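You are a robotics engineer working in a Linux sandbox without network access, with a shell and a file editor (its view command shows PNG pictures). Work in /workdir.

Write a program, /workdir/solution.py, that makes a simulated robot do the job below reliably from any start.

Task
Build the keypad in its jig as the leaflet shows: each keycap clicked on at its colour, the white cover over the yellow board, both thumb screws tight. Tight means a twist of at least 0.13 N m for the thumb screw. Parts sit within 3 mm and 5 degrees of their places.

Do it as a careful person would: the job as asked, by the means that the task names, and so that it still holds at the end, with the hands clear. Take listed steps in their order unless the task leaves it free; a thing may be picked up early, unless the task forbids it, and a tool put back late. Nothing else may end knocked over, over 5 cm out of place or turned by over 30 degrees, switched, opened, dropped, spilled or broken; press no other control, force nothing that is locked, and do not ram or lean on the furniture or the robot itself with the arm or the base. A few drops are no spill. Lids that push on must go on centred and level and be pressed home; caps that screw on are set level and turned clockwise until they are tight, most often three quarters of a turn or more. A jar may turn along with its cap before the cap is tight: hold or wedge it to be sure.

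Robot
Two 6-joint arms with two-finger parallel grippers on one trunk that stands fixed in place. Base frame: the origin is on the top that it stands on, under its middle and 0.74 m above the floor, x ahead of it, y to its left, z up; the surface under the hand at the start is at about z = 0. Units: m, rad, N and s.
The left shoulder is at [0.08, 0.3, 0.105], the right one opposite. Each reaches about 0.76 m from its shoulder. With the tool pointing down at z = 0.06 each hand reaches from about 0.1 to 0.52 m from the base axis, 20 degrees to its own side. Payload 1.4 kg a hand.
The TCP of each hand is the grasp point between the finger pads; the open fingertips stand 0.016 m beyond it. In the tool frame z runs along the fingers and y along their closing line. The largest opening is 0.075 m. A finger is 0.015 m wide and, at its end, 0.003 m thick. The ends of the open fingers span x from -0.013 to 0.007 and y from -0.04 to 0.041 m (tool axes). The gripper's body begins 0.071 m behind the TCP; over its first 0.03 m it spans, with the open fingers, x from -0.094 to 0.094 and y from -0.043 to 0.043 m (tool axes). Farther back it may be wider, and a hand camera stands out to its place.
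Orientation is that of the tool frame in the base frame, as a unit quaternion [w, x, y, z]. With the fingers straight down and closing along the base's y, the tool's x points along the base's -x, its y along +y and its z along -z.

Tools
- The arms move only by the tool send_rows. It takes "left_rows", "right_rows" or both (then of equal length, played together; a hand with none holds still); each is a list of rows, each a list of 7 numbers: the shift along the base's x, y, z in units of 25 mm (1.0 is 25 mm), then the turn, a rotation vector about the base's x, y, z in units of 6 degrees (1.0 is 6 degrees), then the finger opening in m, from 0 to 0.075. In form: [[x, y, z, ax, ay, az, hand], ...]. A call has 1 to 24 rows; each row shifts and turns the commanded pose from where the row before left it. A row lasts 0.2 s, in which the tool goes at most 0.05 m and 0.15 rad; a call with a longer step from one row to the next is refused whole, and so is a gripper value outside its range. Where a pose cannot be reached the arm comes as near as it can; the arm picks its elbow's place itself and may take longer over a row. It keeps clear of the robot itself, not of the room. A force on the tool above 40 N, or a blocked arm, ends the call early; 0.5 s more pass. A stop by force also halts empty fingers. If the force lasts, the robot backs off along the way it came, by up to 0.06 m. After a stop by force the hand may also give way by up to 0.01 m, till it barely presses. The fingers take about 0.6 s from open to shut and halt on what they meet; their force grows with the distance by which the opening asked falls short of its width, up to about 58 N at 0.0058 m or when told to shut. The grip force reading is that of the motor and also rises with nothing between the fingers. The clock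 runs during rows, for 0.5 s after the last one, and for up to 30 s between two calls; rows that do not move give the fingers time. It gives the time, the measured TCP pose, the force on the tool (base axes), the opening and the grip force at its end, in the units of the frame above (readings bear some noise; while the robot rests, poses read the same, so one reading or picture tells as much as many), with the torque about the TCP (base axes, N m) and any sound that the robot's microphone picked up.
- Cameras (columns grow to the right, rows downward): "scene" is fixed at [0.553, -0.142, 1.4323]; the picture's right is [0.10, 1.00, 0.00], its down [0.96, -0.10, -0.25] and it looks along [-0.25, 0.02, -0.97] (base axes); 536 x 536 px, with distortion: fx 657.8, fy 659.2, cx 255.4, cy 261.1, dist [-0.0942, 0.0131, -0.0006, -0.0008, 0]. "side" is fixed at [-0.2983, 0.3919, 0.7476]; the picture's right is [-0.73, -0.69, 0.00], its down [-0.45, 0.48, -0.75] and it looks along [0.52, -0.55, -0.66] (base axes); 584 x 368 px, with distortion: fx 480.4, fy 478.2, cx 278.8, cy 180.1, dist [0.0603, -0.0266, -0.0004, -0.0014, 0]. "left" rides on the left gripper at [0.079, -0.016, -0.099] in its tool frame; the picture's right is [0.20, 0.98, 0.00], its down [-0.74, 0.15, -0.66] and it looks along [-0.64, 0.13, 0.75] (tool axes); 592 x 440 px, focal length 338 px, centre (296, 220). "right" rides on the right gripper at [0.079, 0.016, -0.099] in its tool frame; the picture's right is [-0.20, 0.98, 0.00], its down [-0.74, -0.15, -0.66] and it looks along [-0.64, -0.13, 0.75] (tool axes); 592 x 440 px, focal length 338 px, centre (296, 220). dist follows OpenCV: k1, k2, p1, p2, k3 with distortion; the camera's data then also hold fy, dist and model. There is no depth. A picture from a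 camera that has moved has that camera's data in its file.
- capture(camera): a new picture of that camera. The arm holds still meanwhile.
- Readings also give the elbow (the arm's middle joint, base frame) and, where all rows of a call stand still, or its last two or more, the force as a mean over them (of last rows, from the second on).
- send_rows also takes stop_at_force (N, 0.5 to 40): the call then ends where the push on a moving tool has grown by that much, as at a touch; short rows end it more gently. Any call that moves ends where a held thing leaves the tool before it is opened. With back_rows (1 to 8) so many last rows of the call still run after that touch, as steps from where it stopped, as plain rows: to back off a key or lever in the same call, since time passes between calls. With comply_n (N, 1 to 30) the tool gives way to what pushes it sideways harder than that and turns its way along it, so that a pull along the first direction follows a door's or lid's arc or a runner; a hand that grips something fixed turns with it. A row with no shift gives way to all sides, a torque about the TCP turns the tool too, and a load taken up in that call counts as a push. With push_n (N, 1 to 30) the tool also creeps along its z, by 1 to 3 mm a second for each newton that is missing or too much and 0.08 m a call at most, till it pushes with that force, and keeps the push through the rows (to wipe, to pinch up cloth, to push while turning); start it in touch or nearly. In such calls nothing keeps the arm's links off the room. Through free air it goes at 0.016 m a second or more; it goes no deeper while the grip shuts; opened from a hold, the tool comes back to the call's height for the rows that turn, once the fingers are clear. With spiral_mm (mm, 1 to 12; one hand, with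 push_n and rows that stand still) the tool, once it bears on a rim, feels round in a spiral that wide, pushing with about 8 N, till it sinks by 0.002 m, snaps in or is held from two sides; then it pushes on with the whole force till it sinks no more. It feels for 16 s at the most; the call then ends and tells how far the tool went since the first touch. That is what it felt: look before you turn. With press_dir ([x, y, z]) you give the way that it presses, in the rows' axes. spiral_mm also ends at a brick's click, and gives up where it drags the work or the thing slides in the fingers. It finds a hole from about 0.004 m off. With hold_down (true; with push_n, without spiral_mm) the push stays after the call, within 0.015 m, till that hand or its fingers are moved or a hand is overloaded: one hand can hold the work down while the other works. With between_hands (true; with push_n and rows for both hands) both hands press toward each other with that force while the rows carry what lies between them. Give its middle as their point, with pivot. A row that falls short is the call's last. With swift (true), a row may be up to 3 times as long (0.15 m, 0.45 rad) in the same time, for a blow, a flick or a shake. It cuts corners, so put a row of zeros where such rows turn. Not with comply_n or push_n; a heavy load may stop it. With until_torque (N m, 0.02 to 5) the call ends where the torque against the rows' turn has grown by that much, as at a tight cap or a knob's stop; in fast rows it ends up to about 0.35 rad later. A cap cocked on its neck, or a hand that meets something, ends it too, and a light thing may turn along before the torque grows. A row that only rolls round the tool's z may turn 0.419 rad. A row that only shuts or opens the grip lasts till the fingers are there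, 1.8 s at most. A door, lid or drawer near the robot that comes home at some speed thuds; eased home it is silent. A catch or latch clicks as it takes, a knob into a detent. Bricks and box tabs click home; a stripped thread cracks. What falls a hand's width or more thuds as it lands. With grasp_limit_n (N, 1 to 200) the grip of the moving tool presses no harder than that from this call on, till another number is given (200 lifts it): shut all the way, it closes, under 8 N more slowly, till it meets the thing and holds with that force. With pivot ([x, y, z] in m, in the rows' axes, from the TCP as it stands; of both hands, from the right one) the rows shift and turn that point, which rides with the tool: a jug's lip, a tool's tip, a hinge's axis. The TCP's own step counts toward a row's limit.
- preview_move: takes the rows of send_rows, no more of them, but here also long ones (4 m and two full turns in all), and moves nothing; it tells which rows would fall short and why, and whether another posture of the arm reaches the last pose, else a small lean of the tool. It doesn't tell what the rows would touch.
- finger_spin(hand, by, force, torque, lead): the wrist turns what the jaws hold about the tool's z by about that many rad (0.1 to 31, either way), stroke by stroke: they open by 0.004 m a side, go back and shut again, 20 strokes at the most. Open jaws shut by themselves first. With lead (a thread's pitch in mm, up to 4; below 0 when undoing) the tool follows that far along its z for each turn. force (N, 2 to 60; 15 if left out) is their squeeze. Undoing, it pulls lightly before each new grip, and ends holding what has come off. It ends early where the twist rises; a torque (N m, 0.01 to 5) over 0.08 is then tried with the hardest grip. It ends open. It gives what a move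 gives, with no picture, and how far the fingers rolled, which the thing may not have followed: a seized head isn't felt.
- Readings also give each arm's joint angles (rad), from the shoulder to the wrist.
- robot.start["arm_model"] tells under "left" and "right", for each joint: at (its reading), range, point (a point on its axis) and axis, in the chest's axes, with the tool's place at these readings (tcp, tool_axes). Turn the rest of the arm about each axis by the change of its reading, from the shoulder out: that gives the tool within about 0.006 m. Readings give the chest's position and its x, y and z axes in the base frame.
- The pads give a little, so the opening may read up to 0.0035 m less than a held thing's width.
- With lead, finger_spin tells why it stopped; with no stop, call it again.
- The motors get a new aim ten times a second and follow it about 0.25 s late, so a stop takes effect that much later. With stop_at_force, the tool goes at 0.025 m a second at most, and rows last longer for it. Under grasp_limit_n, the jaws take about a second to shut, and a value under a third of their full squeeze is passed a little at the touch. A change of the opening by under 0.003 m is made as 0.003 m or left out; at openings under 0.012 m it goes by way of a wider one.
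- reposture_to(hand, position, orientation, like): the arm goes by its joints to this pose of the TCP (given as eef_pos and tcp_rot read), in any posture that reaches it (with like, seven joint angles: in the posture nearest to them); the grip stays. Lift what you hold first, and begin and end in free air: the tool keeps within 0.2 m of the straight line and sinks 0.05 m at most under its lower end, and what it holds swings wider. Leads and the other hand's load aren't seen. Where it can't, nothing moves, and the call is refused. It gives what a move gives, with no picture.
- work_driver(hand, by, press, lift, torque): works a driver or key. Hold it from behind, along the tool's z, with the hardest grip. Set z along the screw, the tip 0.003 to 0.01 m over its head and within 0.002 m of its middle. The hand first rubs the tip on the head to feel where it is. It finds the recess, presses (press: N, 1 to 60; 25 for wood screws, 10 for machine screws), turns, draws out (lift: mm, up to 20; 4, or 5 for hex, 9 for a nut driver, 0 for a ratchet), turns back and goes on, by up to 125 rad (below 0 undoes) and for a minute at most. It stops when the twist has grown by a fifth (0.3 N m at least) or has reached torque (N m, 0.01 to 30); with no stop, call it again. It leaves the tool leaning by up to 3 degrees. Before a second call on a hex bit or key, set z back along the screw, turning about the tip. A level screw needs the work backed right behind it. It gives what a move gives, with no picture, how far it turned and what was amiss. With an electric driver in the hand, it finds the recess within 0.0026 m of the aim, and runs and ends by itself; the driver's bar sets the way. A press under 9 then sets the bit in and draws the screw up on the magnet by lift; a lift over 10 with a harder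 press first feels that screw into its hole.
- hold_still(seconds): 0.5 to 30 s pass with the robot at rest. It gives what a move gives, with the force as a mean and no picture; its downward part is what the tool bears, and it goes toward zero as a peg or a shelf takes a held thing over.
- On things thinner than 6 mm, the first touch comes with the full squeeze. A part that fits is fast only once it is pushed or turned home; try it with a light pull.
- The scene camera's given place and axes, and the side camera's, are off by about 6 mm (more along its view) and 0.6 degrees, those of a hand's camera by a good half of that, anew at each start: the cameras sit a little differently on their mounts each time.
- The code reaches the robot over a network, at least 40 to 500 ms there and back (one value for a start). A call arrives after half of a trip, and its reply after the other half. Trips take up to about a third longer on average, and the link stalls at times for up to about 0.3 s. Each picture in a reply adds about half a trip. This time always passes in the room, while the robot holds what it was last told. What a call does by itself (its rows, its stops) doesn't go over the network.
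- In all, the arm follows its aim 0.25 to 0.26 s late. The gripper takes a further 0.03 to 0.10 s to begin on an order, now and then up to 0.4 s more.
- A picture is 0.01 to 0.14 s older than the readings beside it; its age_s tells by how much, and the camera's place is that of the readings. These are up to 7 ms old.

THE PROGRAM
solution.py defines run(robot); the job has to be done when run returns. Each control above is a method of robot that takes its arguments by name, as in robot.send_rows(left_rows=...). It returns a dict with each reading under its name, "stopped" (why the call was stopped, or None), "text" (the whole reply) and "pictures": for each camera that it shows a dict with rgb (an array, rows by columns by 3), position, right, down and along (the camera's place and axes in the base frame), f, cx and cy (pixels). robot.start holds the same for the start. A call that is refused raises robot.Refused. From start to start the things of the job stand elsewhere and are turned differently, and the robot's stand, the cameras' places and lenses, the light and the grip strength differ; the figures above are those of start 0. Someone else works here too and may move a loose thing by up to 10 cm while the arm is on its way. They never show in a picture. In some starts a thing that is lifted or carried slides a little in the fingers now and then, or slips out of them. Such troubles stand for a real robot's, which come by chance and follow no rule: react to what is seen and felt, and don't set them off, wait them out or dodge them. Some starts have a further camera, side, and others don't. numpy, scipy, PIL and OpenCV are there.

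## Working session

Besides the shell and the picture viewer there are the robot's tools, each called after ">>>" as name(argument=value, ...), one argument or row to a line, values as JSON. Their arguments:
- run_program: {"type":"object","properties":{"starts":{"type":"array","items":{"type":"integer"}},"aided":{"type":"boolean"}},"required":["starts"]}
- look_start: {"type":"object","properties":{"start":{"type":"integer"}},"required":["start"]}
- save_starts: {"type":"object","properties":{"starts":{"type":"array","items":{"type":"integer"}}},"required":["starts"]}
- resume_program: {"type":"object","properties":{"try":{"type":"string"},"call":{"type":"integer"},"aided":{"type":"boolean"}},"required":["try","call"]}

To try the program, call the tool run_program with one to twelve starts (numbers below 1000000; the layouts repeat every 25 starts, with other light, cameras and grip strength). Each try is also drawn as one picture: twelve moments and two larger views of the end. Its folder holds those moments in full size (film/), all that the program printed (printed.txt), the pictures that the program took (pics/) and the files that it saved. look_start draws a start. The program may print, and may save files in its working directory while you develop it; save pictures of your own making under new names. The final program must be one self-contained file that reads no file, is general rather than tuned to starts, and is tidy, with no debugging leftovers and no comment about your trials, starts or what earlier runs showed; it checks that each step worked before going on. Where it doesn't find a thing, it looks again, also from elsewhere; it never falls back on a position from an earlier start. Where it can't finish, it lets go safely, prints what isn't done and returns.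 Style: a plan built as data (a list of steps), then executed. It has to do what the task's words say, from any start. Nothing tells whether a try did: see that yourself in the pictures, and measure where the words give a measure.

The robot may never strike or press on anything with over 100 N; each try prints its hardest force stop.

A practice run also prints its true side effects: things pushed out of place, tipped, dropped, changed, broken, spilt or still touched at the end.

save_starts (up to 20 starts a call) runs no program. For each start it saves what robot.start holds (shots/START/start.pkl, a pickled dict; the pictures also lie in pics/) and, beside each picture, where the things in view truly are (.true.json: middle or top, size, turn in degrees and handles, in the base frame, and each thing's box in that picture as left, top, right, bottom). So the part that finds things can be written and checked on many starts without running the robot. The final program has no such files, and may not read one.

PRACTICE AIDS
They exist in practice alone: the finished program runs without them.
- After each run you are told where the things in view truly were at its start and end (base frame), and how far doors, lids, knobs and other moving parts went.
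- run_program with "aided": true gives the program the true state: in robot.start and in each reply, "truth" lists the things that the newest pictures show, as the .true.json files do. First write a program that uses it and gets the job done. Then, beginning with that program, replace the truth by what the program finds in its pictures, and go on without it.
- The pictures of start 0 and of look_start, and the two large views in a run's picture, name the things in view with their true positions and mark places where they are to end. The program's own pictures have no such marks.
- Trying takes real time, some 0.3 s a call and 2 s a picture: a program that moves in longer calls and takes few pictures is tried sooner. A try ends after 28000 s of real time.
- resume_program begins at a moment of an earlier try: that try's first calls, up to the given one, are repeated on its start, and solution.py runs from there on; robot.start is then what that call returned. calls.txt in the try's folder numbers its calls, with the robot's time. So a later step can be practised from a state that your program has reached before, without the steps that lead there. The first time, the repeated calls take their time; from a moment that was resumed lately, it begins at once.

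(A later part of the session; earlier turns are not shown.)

>>> run_program(
  starts=[27,30,32,34,35,36,37,38,39,40],
  aided=true,
)

```text
start 27: the program ran to its end; ended at 68 s after 47 calls; force stops 0; side effects: none; picture: runs/021_start27/film.png
truly, at the start (base frame, m): grey keypad case middle [0.158, 0.092, 0.016], turned -81.0 degrees; yellow keypad board middle [0.242, 0.36, 0.019], turned -96.0 degrees; white keypad cover middle [0.499, 0.341, 0.011], turned 158.0 degrees; red keycap middle [0.235, -0.154, 0.008], turned -179.0 degrees; red keycap middle [0.365, -0.093, 0.008], turned -102.0 degrees; green keycap middle [0.262, -0.025, 0.008], turned -97.0 degrees; green keycap middle [0.299, -0.225, 0.008], turned -15.0 degrees; blue keycap middle [0.238, -0.245, 0.008], turned -120.0 degrees; blue keycap middle [0.205, -0.1, 0.008], turned -179.0 degrees; orange keycap middle [0.263, -0.118, 0.008], turned -115.0 degrees; orange keycap middle [0.171, -0.381, 0.008], turned -149.0 degrees; black keycap middle [0.273, -0.174, 0.008], turned -167.0 degrees; black keycap middle [0.183, -0.173, 0.008], turned -75.0 degrees; thumb screw middle [0.386, -0.223, 0.017], turned -96.0 degrees; thumb screw middle [0.382, -0.267, 0.017], turned -96.0 degrees; screw block middle [0.384, -0.245, 0.007], turned -96.0 degrees
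truly, at the end (base frame, m): grey keypad case middle [0.158, 0.092, 0.016], turned -81.0 degrees; yellow keypad board middle [0.242, 0.36, 0.019], turned -96.0 degrees; white keypad cover middle [0.499, 0.341, 0.011], turned 158.0 degrees; red keycap middle [0.235, -0.154, 0.008], turned -179.0 degrees; red keycap middle [0.365, -0.093, 0.008], turned -102.0 degrees; green keycap middle [0.262, -0.025, 0.008], turned -97.0 degrees; green keycap middle [0.299, -0.225, 0.008], turned -15.0 degrees; blue keycap middle [0.238, -0.245, 0.008], turned -120.0 degrees; blue keycap middle [0.205, -0.1, 0.008], turned -179.0 degrees; orange keycap middle [0.263, -0.118, 0.008], turned -115.0 degrees; orange keycap middle [0.171, -0.381, 0.008], turned -149.0 degrees; black keycap middle [0.273, -0.174, 0.008], turned -167.0 degrees; black keycap middle [0.183, -0.173, 0.008], turned -75.0 degrees; thumb screw middle [0.386, -0.223, 0.017], turned -96.0 degrees; thumb screw middle [0.382, -0.267, 0.017], turned -96.0 degrees; board rest middle [0.242, 0.36, 0.007], turned -96.0 degrees
right 55 0.23 clock: 20.4
left_eef_pos: [0.3996, 0.2962, 0.1299]
left_tcp_rot: [0.004, -0.003, 1.0, -0.004]
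left_ft_force: [-0.5, -0.5, -0.4]
left_wrist_torque: [0.02, 0.01, 0.01]
left_width: 0.075
left_gripper_force: 0.2
left_joint angles: [0.005, 0.433, 0.0, 1.274, 1.428, 1.562, 0.012]
left_elbow: [0.1911, 0.29

start 30: the program ran to its end; ended at 56 s after 47 calls; force stops 0; side effects: none; picture: runs/021_start30/film.png
truly, at the start (base frame, m): grey keypad case middle [0.186, 0.192, 0.016], turned -106.0 degrees; yellow keypad board middle [0.179, 0.452, 0.019], turned -88.0 degrees; white keypad cover middle [0.491, 0.464, 0.011], turned 12.0 degrees; red keycap middle [0.274, -0.224, 0.008], turned -147.0 degrees; red keycap middle [0.222, 0.001, 0.008], turned -81.0 degrees; green keycap middle [0.393, 0.009, 0.008], turned 72.0 degrees; green keycap middle [0.262, -0.166, 0.008], turned -122.0 degrees; blue keycap middle [0.336, -0.272, 0.008], turned 50.0 degrees; blue keycap middle [0.122, -0.05, 0.008], turned 63.0 degrees; orange keycap middle [0.331, -0.075, 0.008], turned -157.0 degrees; orange keycap middle [0.079, -0.171, 0.008], turned 112.0 degrees; black keycap middle [0.269, -0.106, 0.008], turned -117.0 degrees; black keycap middle [0.32, -0.179, 0.008], turned -49.0 degrees; thumb screw middle [0.531, -0.089, 0.013], turned -169.0 degrees; thumb screw middle [0.385, -0.172, 0.017], turned -90.0 degrees; screw block middle [0.385, -0.15, 0.007], turned -90.0 degrees
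truly, at the end (base frame, m): grey keypad case middle [0.186, 0.192, 0.016], turned -106.0 degrees; yellow keypad board middle [0.179, 0.452, 0.019], turned -88.0 degrees; white keypad cover middle [0.491, 0.464, 0.011], turned 12.0 degrees; red keycap middle [0.274, -0.224, 0.008], turned -147.0 degrees; red keycap middle [0.222, 0.001, 0.008], turned -81.0 degrees; green keycap middle [0.393, 0.009, 0.008], turned 72.0 degrees; green keycap middle [0.262, -0.166, 0.008], turned -122.0 degrees; blue keycap middle [0.336, -0.272, 0.008], turned 50.0 degrees; blue keycap middle [0.122, -0.05, 0.008], turned 63.0 degrees; orange keycap middle [0.331, -0.075, 0.008], turned -157.0 degrees; orange keycap middle [0.079, -0.171, 0.008], turned 112.0 degrees; black keycap middle [0.269, -0.106, 0.008], turned -117.0 degrees; black keycap middle [0.32, -0.179, 0.008], turned -49.0 degrees; thumb screw middle [0.531, -0.089, 0.013], turned -169.0 degrees; thumb screw middle [0.385, -0.172, 0.017], turned -90.0 degrees; board rest middle [0.179, 0.452, 0.007], turned -88.0 degrees
right 55 0.23 clock: 44.9
left_eef_pos: [0.1517, 0.4121, 0.15]
left_tcp_rot: [-0.002, -0.43, 0.903, 0.006]
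left_ft_force: [-0.1, -0.6, -0.8]
left_wrist_torque: [0.02, -0.01, 0.01]
left_width: 0.004
left_gripper_force: 0.0
left_joint angles: [-0.876, -0.314, 0.0, 1.988, 1.466, 1.583, 0.012]
left_elbow: [0.0198, 0.
right 50 0.19 clock: 55.1
left_eef_pos: [0.1516, 0.4121, 0.15]
left_tcp_rot: [-0.001, -0.43, 0.903, 0.005]
left_ft_force: [0.4, 0.0, 0.8]
left_wrist_torque: [0.03, -0.02, -0.01]
left_width: 0.004
left_gripper_force: 0.1
left_joint angles: [-0.878, -0.316, 0.0, 1.988, 1.466, 1.581, 0.012]
left_elbow: [0.0211, 0.25

start 32: the program ran to its end; ended at 64 s after 47 calls; force stops 0; side effects: none; picture: runs/021_start32/film.png
truly, at the start (base frame, m): grey keypad case middle [0.229, -0.064, 0.016], turned -94.0 degrees; yellow keypad board middle [0.263, 0.179, 0.019], turned -89.0 degrees; white keypad cover middle [0.433, 0.257, 0.011], turned 52.0 degrees; red keycap middle [0.054, -0.477, 0.008], turned 81.0 degrees; red keycap middle [0.414, -0.245, 0.008], turned 31.0 degrees; green keycap middle [0.206, -0.257, 0.008], turned -26.0 degrees; green keycap middle [0.251, -0.42, 0.008], turned 76.0 degrees; blue keycap middle [0.206, -0.491, 0.008], turned 4.0 degrees; blue keycap middle [0.175, -0.43, 0.008], turned 54.0 degrees; orange keycap middle [0.384, -0.305, 0.008], turned -124.0 degrees; orange keycap middle [0.359, -0.64, 0.008], turned -78.0 degrees; black keycap middle [0.284, -0.364, 0.008], turned 113.0 degrees; black keycap middle [0.257, -0.513, 0.008], turned -52.0 degrees; thumb screw middle [0.387, -0.411, 0.017], turned -96.0 degrees; thumb screw middle [0.382, -0.455, 0.017], turned -96.0 degrees; screw block middle [0.385, -0.433, 0.007], turned -96.0 degrees
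truly, at the end (base frame, m): grey keypad case middle [0.229, -0.064, 0.016], turned -94.0 degrees; yellow keypad board middle [0.263, 0.179, 0.019], turned -89.0 degrees; white keypad cover middle [0.433, 0.257, 0.011], turned 52.0 degrees; red keycap middle [0.054, -0.477, 0.008], turned 81.0 degrees; red keycap middle [0.414, -0.245, 0.008], turned 31.0 degrees; green keycap middle [0.206, -0.257, 0.008], turned -26.0 degrees; green keycap middle [0.251, -0.42, 0.008], turned 76.0 degrees; blue keycap middle [0.206, -0.491, 0.008], turned 4.0 degrees; blue keycap middle [0.175, -0.43, 0.008], turned 54.0 degrees; orange keycap middle [0.384, -0.305, 0.008], turned -124.0 degrees; orange keycap middle [0.359, -0.64, 0.008], turned -78.0 degrees; black keycap middle [0.284, -0.364, 0.008], turned 113.0 degrees; black keycap middle [0.257, -0.513, 0.008], turned -52.0 degrees; thumb screw middle [0.387, -0.411, 0.017], turned -96.0 degrees; thumb screw middle [0.382, -0.455, 0.017], turned -96.0 degrees; screw block middle [0.385, -0.433, 0.007], turned -96.0 degrees

start 34: the program ran to its end; ended at 60 s after 47 calls; force stops 0; side effects: none; picture: runs/021_start34/film.png
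truly, at the start (base frame, m): grey keypad case middle [0.194, 0.182, 0.016], turned 107.0 degrees; yellow keypad board middle [0.207, 0.515, 0.019], turned -59.0 degrees; white keypad cover middle [0.526, 0.533, 0.011], turned -149.0 degrees; red keycap middle [0.156, -0.128, 0.008], turned -21.0 degrees; red keycap middle [0.251, 0.007, 0.008], turned -132.0 degrees; green keycap middle [0.164, -0.019, 0.008], turned 58.0 degrees; green keycap middle [0.192, -0.083, 0.008], turned -130.0 degrees; blue keycap middle [0.195, -0.219, 0.008], turned -109.0 degrees; blue keycap middle [0.287, -0.19, 0.008], turned 13.0 degrees; orange keycap middle [0.445, -0.076, 0.008], turned 43.0 degrees; orange keycap middle [0.224, -0.181, 0.008], turned -6.0 degrees; black keycap middle [0.34, -0.089, 0.008], turned 124.0 degrees; black keycap middle [0.407, -0.23, 0.008], turned 10.0 degrees; thumb screw middle [0.336, -0.031, 0.013], turned 175.0 degrees; thumb screw middle [0.542, -0.09, 0.013], turned -131.0 degrees; leaflet middle [0.509, 0.188, 0.133], turned -87.0 degrees
truly, at the end (base frame, m): grey keypad case middle [0.194, 0.182, 0.016], turned 107.0 degrees; yellow keypad board middle [0.207, 0.515, 0.019], turned -59.0 degrees; white keypad cover middle [0.526, 0.533, 0.011], turned -149.0 degrees; red keycap middle [0.156, -0.128, 0.008], turned -21.0 degrees; red keycap middle [0.251, 0.007, 0.008], turned -132.0 degrees; green keycap middle [0.164, -0.019, 0.008], turned 58.0 degrees; green keycap middle [0.192, -0.083, 0.008], turned -130.0 degrees; blue keycap middle [0.195, -0.219, 0.008], turned -109.0 degrees; blue keycap middle [0.287, -0.19, 0.008], turned 13.0 degrees; orange keycap middle [0.445, -0.076, 0.008], turned 43.0 degrees; orange keycap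 middle [0.224, -0.181, 0.008], turned -6.0 degrees; black keycap middle [0.34, -0.089, 0.008], turned 124.0 degrees; black keycap middle [0.407, -0.23, 0.008], turned 10.0 degrees; thumb screw middle [0.336, -0.031, 0.013], turned 175.0 degrees; thumb screw middle [0.542, -0.09, 0.013], turned -131.0 degrees; board rest middle [0.207, 0.515, 0.007], turned -59.0 degrees
right 55 0.23 clock: 49.2
left_eef_pos: [0.1531, 0.4132, 0.1505]
left_tcp_rot: [-0.002, -0.43, 0.903, 0.005]
left_ft_force: [0.1, -0.7, -0.1]
left_wrist_torque: [0.02, 0.01, 0.0]
left_width: 0.004
left_gripper_force: 0.0
left_joint angles: [-0.874, -0.305, 0.0, 1.981, 1.466, 1.581, 0.014]
left_elbow: [0.022, 0.25
right 20 0.3 clock: 50.8
left_eef_pos: [0.153, 0.4133, 0.1505]
left_tcp_rot: [-0.002, -0.43, 0.903, 0.005]
left_ft_force: [-1.0, -0.8, 0.2]
left_wrist_torque: [-0.01, 0.01, 0.0]
left_width: 0.004
left_gripper_force: 0.0
left_joint angles: [-0.876, -0.305, 0.0, 1.981, 1.466, 1.581, 0.014]
left_elbow: [0.022, 0.25
right 50 0.19 clock: 59.3
left_eef_pos: [0.1531, 0.4133, 0.1505]
left_tcp_rot: [-0.001, -0.43, 0.903, 0.005]
left_ft_force: [-0.8, 0.0, -0.2]
left_wrist_torque: [-0.01, 0.02, -0.03]
left_width: 0.004
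left_gripper_force: 0.0
left_joint angles: [-0.876, -0.305, 0.0, 1.981, 1.466, 1.581, 0.014]
left_elbow: [0.022, 0

start 35: the program ran to its end; ended at 70 s after 47 calls; force stops 0; side effects: none; picture: runs/021_start35/film.png
truly, at the start (base frame, m): grey keypad case middle [0.161, -0.107, 0.016], turned 109.0 degrees; yellow keypad board middle [0.262, 0.185, 0.019], turned -65.0 degrees; white keypad cover middle [0.467, 0.094, 0.011], turned 150.0 degrees; red keycap middle [0.135, -0.513, 0.008], turned -32.0 degrees; red keycap middle [0.268, -0.27, 0.008], turned -155.0 degrees; green keycap middle [0.251, -0.336, 0.008], turned -22.0 degrees; green keycap middle [0.256, -0.452, 0.008], turned 102.0 degrees; blue keycap middle [0.425, -0.58, 0.008], turned -116.0 degrees; blue keycap middle [0.205, -0.383, 0.008], turned 115.0 degrees; orange keycap middle [0.329, -0.398, 0.008], turned -15.0 degrees; orange keycap middle [0.28, -0.59, 0.008], turned 143.0 degrees; black keycap middle [0.156, -0.307, 0.008], turned -117.0 degrees; black keycap middle [0.373, -0.488, 0.008], turned 103.0 degrees; thumb screw middle [0.397, -0.308, 0.017], turned -99.0 degrees; thumb screw middle [0.39, -0.352, 0.017], turned -99.0 degrees; board rest middle [0.262, 0.185, 0.007], turned -65.0 degrees
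truly, at the end (base frame, m): grey keypad case middle [0.161, -0.107, 0.016], turned 109.0 degrees; yellow keypad board middle [0.262, 0.185, 0.019], turned -65.0 degrees; white keypad cover middle [0.467, 0.094, 0.011], turned 150.0 degrees; red keycap middle [0.135, -0.513, 0.008], turned -32.0 degrees; red keycap middle [0.268, -0.27, 0.008], turned -155.0 degrees; green keycap middle [0.251, -0.336, 0.008], turned -22.0 degrees; green keycap middle [0.256, -0.452, 0.008], turned 102.0 degrees; blue keycap middle [0.425, -0.58, 0.008], turned -116.0 degrees; blue keycap middle [0.205, -0.383, 0.008], turned 115.0 degrees; orange keycap middle [0.329, -0.398, 0.008], turned -15.0 degrees; orange keycap middle [0.28, -0.59, 0.008], turned 143.0 degrees; black keycap middle [0.156, -0.307, 0.008], turned -117.0 degrees; black keycap middle [0.373, -0.488, 0.008], turned 103.0 degrees; thumb screw middle [0.397, -0.308, 0.017], turned -99.0 degrees; thumb screw middle [0.39, -0.352, 0.017], turned -99.0 degrees; screw block middle [0.393, -0.33, 0.007], turned -99.0 degrees

start 36: the program ran to its end; ended at 68 s after 47 calls; force stops 0; side effects: none; picture: runs/021_start36/film.png
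truly, at the start (base frame, m): grey keypad case middle [0.124, 0.008, 0.016], turned -97.0 degrees; yellow keypad board middle [0.191, 0.41, 0.019], turned -56.0 degrees; white keypad cover middle [0.439, 0.526, 0.011], turned -27.0 degrees; red keycap middle [0.266, -0.169, 0.008], turned 116.0 degrees; red keycap middle [0.334, -0.115, 0.008], turned 42.0 degrees; green keycap middle [0.343, -0.076, 0.008], turned -63.0 degrees; green keycap middle [0.229, -0.161, 0.008], turned -109.0 degrees; blue keycap middle [0.251, -0.26, 0.008], turned 144.0 degrees; blue keycap middle [0.199, -0.235, 0.008], turned -148.0 degrees; orange keycap middle [0.267, -0.053, 0.008], turned 126.0 degrees; orange keycap middle [0.292, -0.284, 0.008], turned -118.0 degrees; black keycap middle [0.235, -0.098, 0.008], turned -90.0 degrees; black keycap middle [0.325, -0.221, 0.008], turned -66.0 degrees; thumb screw middle [0.404, -0.105, 0.017], turned -93.0 degrees; thumb screw middle [0.41, -0.203, 0.013], turned 79.0 degrees; leaflet middle [0.507, 0.202, 0.133], turned -88.0 degrees
truly, at the end (base frame, m): grey keypad case middle [0.124, 0.008, 0.016], turned -97.0 degrees; yellow keypad board middle [0.191, 0.41, 0.019], turned -56.0 degrees; white keypad cover middle [0.439, 0.526, 0.011], turned -27.0 degrees; red keycap middle [0.266, -0.169, 0.008], turned 116.0 degrees; red keycap middle [0.334, -0.115, 0.008], turned 42.0 degrees; green keycap middle [0.343, -0.076, 0.008], turned -63.0 degrees; green keycap middle [0.229, -0.161, 0.008], turned -109.0 degrees; blue keycap middle [0.251, -0.26, 0.008], turned 144.0 degrees; blue keycap middle [0.199, -0.235, 0.008], turned -148.0 degrees; orange keycap middle [0.267, -0.053, 0.008], turned 126.0 degrees; orange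 keycap middle [0.292, -0.284, 0.008], turned -118.0 degrees; black keycap middle [0.235, -0.098, 0.008], turned -90.0 degrees; black keycap middle [0.325, -0.221, 0.008], turned -66.0 degrees; thumb screw middle [0.404, -0.105, 0.017], turned -93.0 degrees; thumb screw middle [0.41, -0.203, 0.013], turned 79.0 degrees; board rest middle [0.191, 0.41, 0.007], turned -56.0 degrees
right 55 0.23 clock: 20.0
left_eef_pos: [0.3994, 0.2959, 0.1304]
left_tcp_rot: [0.004, -0.003, 1.0, -0.005]
left_ft_force: [-0.6, -0.5, 0.2]
left_wrist_torque: [0.01, 0.0, 0.0]
left_width: 0.0751
left_gripper_force: 0.0
left_joint angles: [0.005, 0.433, 0.0, 1.276, 1.428, 1.56, 0.01]
left_elbow: [0.1912, 0.2989, 
right 50 0.19 clock: 32.4
left_eef_pos: [0.3994, 0.2956, 0.1303]
left_tcp_rot: [0.004, -0.003, 1.0, -0.005]
left_ft_force: [0.4, 1.0, -0.2]
left_wrist_torque: [0.0, 0.0, -0.02]
left_width: 0.0751
left_gripper_force: 0.2
left_joint angles: [0.007, 0.433, 0.0, 1.274, 1.428, 1.56, 0.01]
left_elbow: [0.1912, 0.2989,

start 37: the program ran to its end; ended at 50 s after 47 calls; force stops 0; side effects: none; picture: runs/021_start37/film.png
truly, at the start (base frame, m): grey keypad case middle [0.227, 0.194, 0.016], turned -91.0 degrees; yellow keypad board middle [0.202, 0.43, 0.019], turned -126.0 degrees; white keypad cover middle [0.391, 0.376, 0.011], turned -63.0 degrees; red keycap middle [0.24, -0.069, 0.008], turned 36.0 degrees; red keycap middle [0.306, 0.012, 0.008], turned 92.0 degrees; green keycap middle [0.142, 0.074, 0.008], turned -67.0 degrees; green keycap middle [0.426, -0.13, 0.008], turned -85.0 degrees; blue keycap middle [0.299, -0.179, 0.008], turned -37.0 degrees; blue keycap middle [0.111, -0.05, 0.008], turned 33.0 degrees; orange keycap middle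 [0.46, -0.019, 0.008], turned 90.0 degrees; orange keycap middle [0.227, -0.175, 0.008], turned 94.0 degrees; black keycap middle [0.396, 0.051, 0.008], turned -24.0 degrees; black keycap middle [0.483, -0.149, 0.008], turned -53.0 degrees; thumb screw middle [0.434, 0.031, 0.013], turned -151.0 degrees; thumb screw middle [0.512, -0.099, 0.013], turned -163.0 degrees; leaflet middle [0.59, 0.192, 0.133], turned -90.0 degrees
truly, at the end (base frame, m): grey keypad case middle [0.227, 0.194, 0.016], turned -91.0 degrees; yellow keypad board middle [0.202, 0.43, 0.019], turned -126.0 degrees; white keypad cover middle [0.391, 0.376, 0.011], turned -63.0 degrees; red keycap middle [0.24, -0.069, 0.008], turned 36.0 degrees; red keycap middle [0.306, 0.012, 0.008], turned 92.0 degrees; green keycap middle [0.142, 0.074, 0.008], turned -67.0 degrees; green keycap middle [0.426, -0.13, 0.008], turned -85.0 degrees; blue keycap middle [0.299, -0.179, 0.008], turned -37.0 degrees; blue keycap middle [0.111, -0.05, 0.008], turned 33.0 degrees; orange keycap middle [0.46, -0.019, 0.008], turned 90.0 degrees; orange keycap middle [0.227, -0.175, 0.008], turned 94.0 degrees; black keycap middle [0.396, 0.051, 0.008], turned -24.0 degrees; black keycap middle [0.483, -0.149, 0.008], turned -53.0 degrees; thumb screw middle [0.434, 0.031, 0.013], turned -151.0 degrees; thumb screw middle [0.512, -0.099, 0.013], turned -163.0 degrees; board rest middle [0.202, 0.43, 0.007], turned -126.0 degrees
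right 55 0.23 clock: 15.1
left_eef_pos: [0.3998, 0.2963, 0.1285]
left_tcp_rot: [0.004, -0.004, 1.0, -0.004]
left_ft_force: [0.3, 0.2, -0.2]
left_wrist_torque: [0.01, 0.0, -0.03]
left_width: 0.075
left_gripper_force: 0.0
left_joint angles: [0.005, 0.433, 0.0, 1.281, 1.419, 1.562, 0.012]
left_elbow: [0.1909, 0.2989
right 20 0.3 clock: 16.4
left_eef_pos: [0.3998, 0.2966, 0.1285]
left_tcp_rot: [0.004, -0.004, 1.0, -0.004]
left_ft_force: [0.3, 0.6, -0.1]
left_wrist_torque: [0.0, -0.01, 0.02]
left_width: 0.075
left_gripper_force: 0.1
left_joint angles: [0.003, 0.433, 0.0, 1.281, 1.419, 1.562, 0.012]
left_elbow: [0.1909, 0.2989
right 50 0.19 clock: 23.6
left_eef_pos: [0.3999, 0.2964, 0.1285]
left_tcp_rot: [0.004, -0.004, 1.0, -0.004]
left_ft_force: [-0.8, 0.1, 0.4]
left_wrist_torque: [0.02, 0.02, 0.02]
left_width: 0.075
left_gripper_force: 0.0
left_joint angles: [0.005, 0.433, 0.0, 1.281, 1.419, 1.562, 0.012]
left_elbow: [0.1909, 0.2989

start 38: the program ran to its end; ended at 54 s after 47 calls; force stops 0; side effects: none; picture: runs/021_start38/film.png
truly, at the start (base frame, m): grey keypad case middle [0.219, 0.215, 0.016], turned -78.0 degrees; yellow keypad board middle [0.182, 0.496, 0.019], turned -67.0 degrees; white keypad cover middle [0.468, 0.428, 0.011], turned -12.0 degrees; red keycap middle [0.115, -0.081, 0.008], turned -154.0 degrees; red keycap middle [0.357, -0.03, 0.008], turned -70.0 degrees; green keycap middle [0.251, -0.014, 0.008], turned 179.0 degrees; green keycap middle [0.19, -0.039, 0.008], turned -88.0 degrees; blue keycap middle [0.25, -0.209, 0.008], turned -177.0 degrees; blue keycap middle [0.335, -0.143, 0.008], turned -85.0 degrees; orange keycap middle [0.212, -0.003, 0.008], turned 60.0 degrees; orange keycap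 middle [0.239, -0.262, 0.008], turned -51.0 degrees; black keycap middle [0.291, -0.085, 0.008], turned -56.0 degrees; black keycap middle [0.438, -0.207, 0.008], turned -58.0 degrees; thumb screw middle [0.409, -0.061, 0.017], turned -75.0 degrees; thumb screw middle [0.421, -0.104, 0.017], turned -75.0 degrees; screw block middle [0.415, -0.082, 0.007], turned -75.0 degrees
truly, at the end (base frame, m): grey keypad case middle [0.219, 0.215, 0.016], turned -78.0 degrees; yellow keypad board middle [0.182, 0.496, 0.019], turned -67.0 degrees; white keypad cover middle [0.468, 0.428, 0.011], turned -12.0 degrees; red keycap middle [0.115, -0.081, 0.008], turned -154.0 degrees; red keycap middle [0.357, -0.03, 0.008], turned -70.0 degrees; green keycap middle [0.251, -0.014, 0.008], turned 179.0 degrees; green keycap middle [0.19, -0.039, 0.008], turned -88.0 degrees; blue keycap middle [0.25, -0.209, 0.008], turned -177.0 degrees; blue keycap middle [0.335, -0.143, 0.008], turned -85.0 degrees; orange keycap middle [0.212, -0.003, 0.008], turned 60.0 degrees; orange keycap middle [0.239, -0.262, 0.008], turned -51.0 degrees; black keycap middle [0.291, -0.085, 0.008], turned -56.0 degrees; black keycap middle [0.438, -0.207, 0.008], turned -58.0 degrees; thumb screw middle [0.409, -0.061, 0.017], turned -75.0 degrees; thumb screw middle [0.421, -0.104, 0.017], turned -75.0 degrees; board rest middle [0.182, 0.496, 0.007], turned -67.0 degrees
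right 55 0.23 clock: 44.5
left_eef_pos: [0.1504, 0.4137, 0.1497]
left_tcp_rot: [-0.005, -0.412, 0.911, 0.006]
left_ft_force: [-1.0, 1.0, 0.2]
left_wrist_torque: [0.03, 0.01, 0.0]
left_width: 0.0042
left_gripper_force: 0.1
left_joint angles: [-0.876, -0.307, 0.0, 1.988, 1.464, 1.587, -0.026]
left_elbow: [0.022, 0.
right 20 0.3 clock: 45.9
left_eef_pos: [0.1502, 0.414, 0.1496]
left_tcp_rot: [-0.005, -0.412, 0.911, 0.006]
left_ft_force: [0.1, -0.4, -1.0]
left_wrist_torque: [0.01, 0.02, 0.01]
left_width: 0.0042
left_gripper_force: 0.1
left_joint angles: [-0.876, -0.307, 0.0, 1.988, 1.464, 1.587, -0.026]
left_elbow: [0.022, 0
right 50 0.19 clock: 53.5
left_eef_pos: [0.1502, 0.4139, 0.1496]
left_tcp_rot: [-0.005, -0.412, 0.911, 0.006]
left_ft_force: [-0.1, 0.4, -0.4]
left_wrist_torque: [0.02, 0.0, -0.01]
left_width: 0.0042
left_gripper_force: 0.1
left_joint angles: [-0.876, -0.307, 0.0, 1.988, 1.464, 1.587, -0.026]
left_elbow: [0.022,

start 39: the program ran to its end; ended at 63 s after 47 calls; force stops 0; side effects: none; picture: runs/021_start39/film.png
truly, at the start (base frame, m): grey keypad case middle [0.207, 0.153, 0.016], turned 85.0 degrees; yellow keypad board middle [0.27, 0.486, 0.019], turned -90.0 degrees; white keypad cover middle [0.469, 0.529, 0.011], turned 82.0 degrees; red keycap middle [0.124, -0.156, 0.008], turned 64.0 degrees; red keycap middle [0.262, -0.026, 0.008], turned 68.0 degrees; green keycap middle [0.11, 0.049, 0.008], turned -174.0 degrees; green keycap middle [0.415, -0.089, 0.008], turned -5.0 degrees; blue keycap middle [0.369, -0.192, 0.008], turned -87.0 degrees; blue keycap middle [0.191, -0.13, 0.008], turned -68.0 degrees; orange keycap middle [0.376, -0.077, 0.008], turned -85.0 degrees; orange keycap middle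 [0.258, -0.305, 0.008], turned 69.0 degrees; black keycap middle [0.3, -0.067, 0.008], turned -68.0 degrees; black keycap middle [0.206, -0.016, 0.008], turned -135.0 degrees; thumb screw middle [0.379, -0.129, 0.013], turned 46.0 degrees; thumb screw middle [0.438, -0.003, 0.017], turned -62.0 degrees; leaflet middle [0.597, 0.16, 0.133], turned -87.0 degrees
truly, at the end (base frame, m): grey keypad case middle [0.207, 0.153, 0.016], turned 85.0 degrees; yellow keypad board middle [0.27, 0.486, 0.019], turned -90.0 degrees; white keypad cover middle [0.469, 0.529, 0.011], turned 82.0 degrees; red keycap middle [0.124, -0.156, 0.008], turned 64.0 degrees; red keycap middle [0.262, -0.026, 0.008], turned 68.0 degrees; green keycap middle [0.11, 0.049, 0.008], turned -174.0 degrees; green keycap middle [0.415, -0.089, 0.008], turned -5.0 degrees; blue keycap middle [0.369, -0.192, 0.008], turned -87.0 degrees; blue keycap middle [0.191, -0.13, 0.008], turned -68.0 degrees; orange keycap middle [0.376, -0.077, 0.008], turned -85.0 degrees; orange keycap middle [0.258, -0.305, 0.008], turned 69.0 degrees; black keycap middle [0.3, -0.067, 0.008], turned -68.0 degrees; black keycap middle [0.206, -0.016, 0.008], turned -135.0 degrees; thumb screw middle [0.379, -0.129, 0.013], turned 46.0 degrees; thumb screw middle [0.438, -0.003, 0.017], turned -62.0 degrees; board rest middle [0.27, 0.486, 0.007], turned -90.0 degrees
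right 55 0.23 clock: 51.4
left_eef_pos: [0.153, 0.4114, 0.1496]
left_tcp_rot: [-0.001, -0.427, 0.904, 0.0]
left_ft_force: [0.3, 0.2, -0.3]
left_wrist_torque: [0.02, 0.0, 0.0]
left_width: 0.0043
left_gripper_force: 0.1
left_joint angles: [-0.874, -0.309, 0.0, 1.988, 1.464, 1.573, 0.005]
left_elbow: [0.0211, 0.254,
right 20 0.3 clock: 53.3
left_eef_pos: [0.1529, 0.4115, 0.1496]
left_tcp_rot: [-0.001, -0.427, 0.904, 0.0]
left_ft_force: [0.4, 0.6, 0.5]
left_wrist_torque: [-0.02, 0.0, -0.01]
left_width: 0.0043
left_gripper_force: 0.0
left_joint angles: [-0.876, -0.309, 0.0, 1.988, 1.464, 1.573, 0.005]
left_elbow: [0.0211, 0.2
right 50 0.19 clock: 62.2
left_eef_pos: [0.1531, 0.4114, 0.1495]
left_tcp_rot: [-0.001, -0.427, 0.904, 0.0]
left_ft_force: [0.3, 0.0, 0.1]
left_wrist_torque: [0.0, 0.0, -0.02]
left_width: 0.0043
left_gripper_force: 0.1
left_joint angles: [-0.874, -0.309, 0.0, 1.988, 1.464, 1.573, 0.005]
left_elbow: [0.0211, 0.254

start 40: the program ran to its end; ended at 54 s after 47 calls; force stops 0; side effects: none; picture: runs/021_start40/film.png
truly, at the start (base frame, m): grey keypad case middle [0.114, 0.08, 0.016], turned 100.0 degrees; yellow keypad board middle [0.281, 0.322, 0.019], turned -117.0 degrees; white keypad cover middle [0.408, 0.397, 0.011], turned -88.0 degrees; red keycap middle [0.25, -0.233, 0.008], turned -161.0 degrees; red keycap middle [0.221, 0.032, 0.008], turned -153.0 degrees; green keycap middle [0.257, 0.111, 0.008], turned -40.0 degrees; green keycap middle [0.417, -0.154, 0.008], turned 150.0 degrees; blue keycap middle [0.501, -0.225, 0.008], turned -7.0 degrees; blue keycap middle [0.064, -0.138, 0.008], turned -12.0 degrees; orange keycap middle [0.405, -0.052, 0.008], turned -70.0 degrees; orange keycap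 middle [0.173, -0.183, 0.008], turned -164.0 degrees; black keycap middle [0.182, -0.129, 0.008], turned 165.0 degrees; black keycap middle [0.232, -0.136, 0.008], turned -115.0 degrees; thumb screw middle [0.474, -0.049, 0.017], turned -106.0 degrees; thumb screw middle [0.462, -0.092, 0.017], turned -106.0 degrees; board rest middle [0.281, 0.322, 0.007], turned -117.0 degrees
truly, at the end (base frame, m): grey keypad case middle [0.114, 0.08, 0.016], turned 100.0 degrees; yellow keypad board middle [0.281, 0.322, 0.019], turned -117.0 degrees; white keypad cover middle [0.408, 0.397, 0.011], turned -88.0 degrees; red keycap middle [0.25, -0.233, 0.008], turned -161.0 degrees; red keycap middle [0.221, 0.032, 0.008], turned -153.0 degrees; green keycap middle [0.257, 0.111, 0.008], turned -40.0 degrees; green keycap middle [0.417, -0.154, 0.008], turned 150.0 degrees; blue keycap middle [0.501, -0.225, 0.008], turned -7.0 degrees; blue keycap middle [0.064, -0.138, 0.008], turned -12.0 degrees; orange keycap middle [0.405, -0.052, 0.008], turned -70.0 degrees; orange keycap middle [0.173, -0.183, 0.008], turned -164.0 degrees; black keycap middle [0.182, -0.129, 0.008], turned 165.0 degrees; black keycap middle [0.232, -0.136, 0.008], turned -115.0 degrees; thumb screw middle [0.474, -0.049, 0.017], turned -106.0 degrees; thumb screw middle [0.462, -0.092, 0.017], turned -106.0 degrees; board rest middle [0.281, 0.322, 0.007], turned -117.0 degrees
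right 55 0.23 clock: 44.0
left_eef_pos: [0.1533, 0.4122, 0.1494]
left_tcp_rot: [-0.002, -0.43, 0.903, 0.008]
left_ft_force: [0.3, -0.7, 0.4]
left_wrist_torque: [0.02, -0.04, 0.02]
left_width: 0.0038
left_gripper_force: 0.0
left_joint angles: [-0.866, -0.311, 0.0, 1.99, 1.461, 1.587, 0.024]
left_elbow: [0.0209, 0.
right 50 0.19 clock: 53.8
left_eef_pos: [0.1533, 0.4122, 0.1494]
left_tcp_rot: [-0.002, -0.431, 0.902, 0.008]
left_ft_force: [-0.7, 0.3, 0.2]
left_wrist_torque: [0.02, 0.02, 0.01]
left_width: 0.0038
left_gripper_force: 0.0
left_joint angles: [-0.866, -0.311, 0.0, 1.99, 1.461, 1.587, 0.024]
left_elbow: [0.0209, 0.
```

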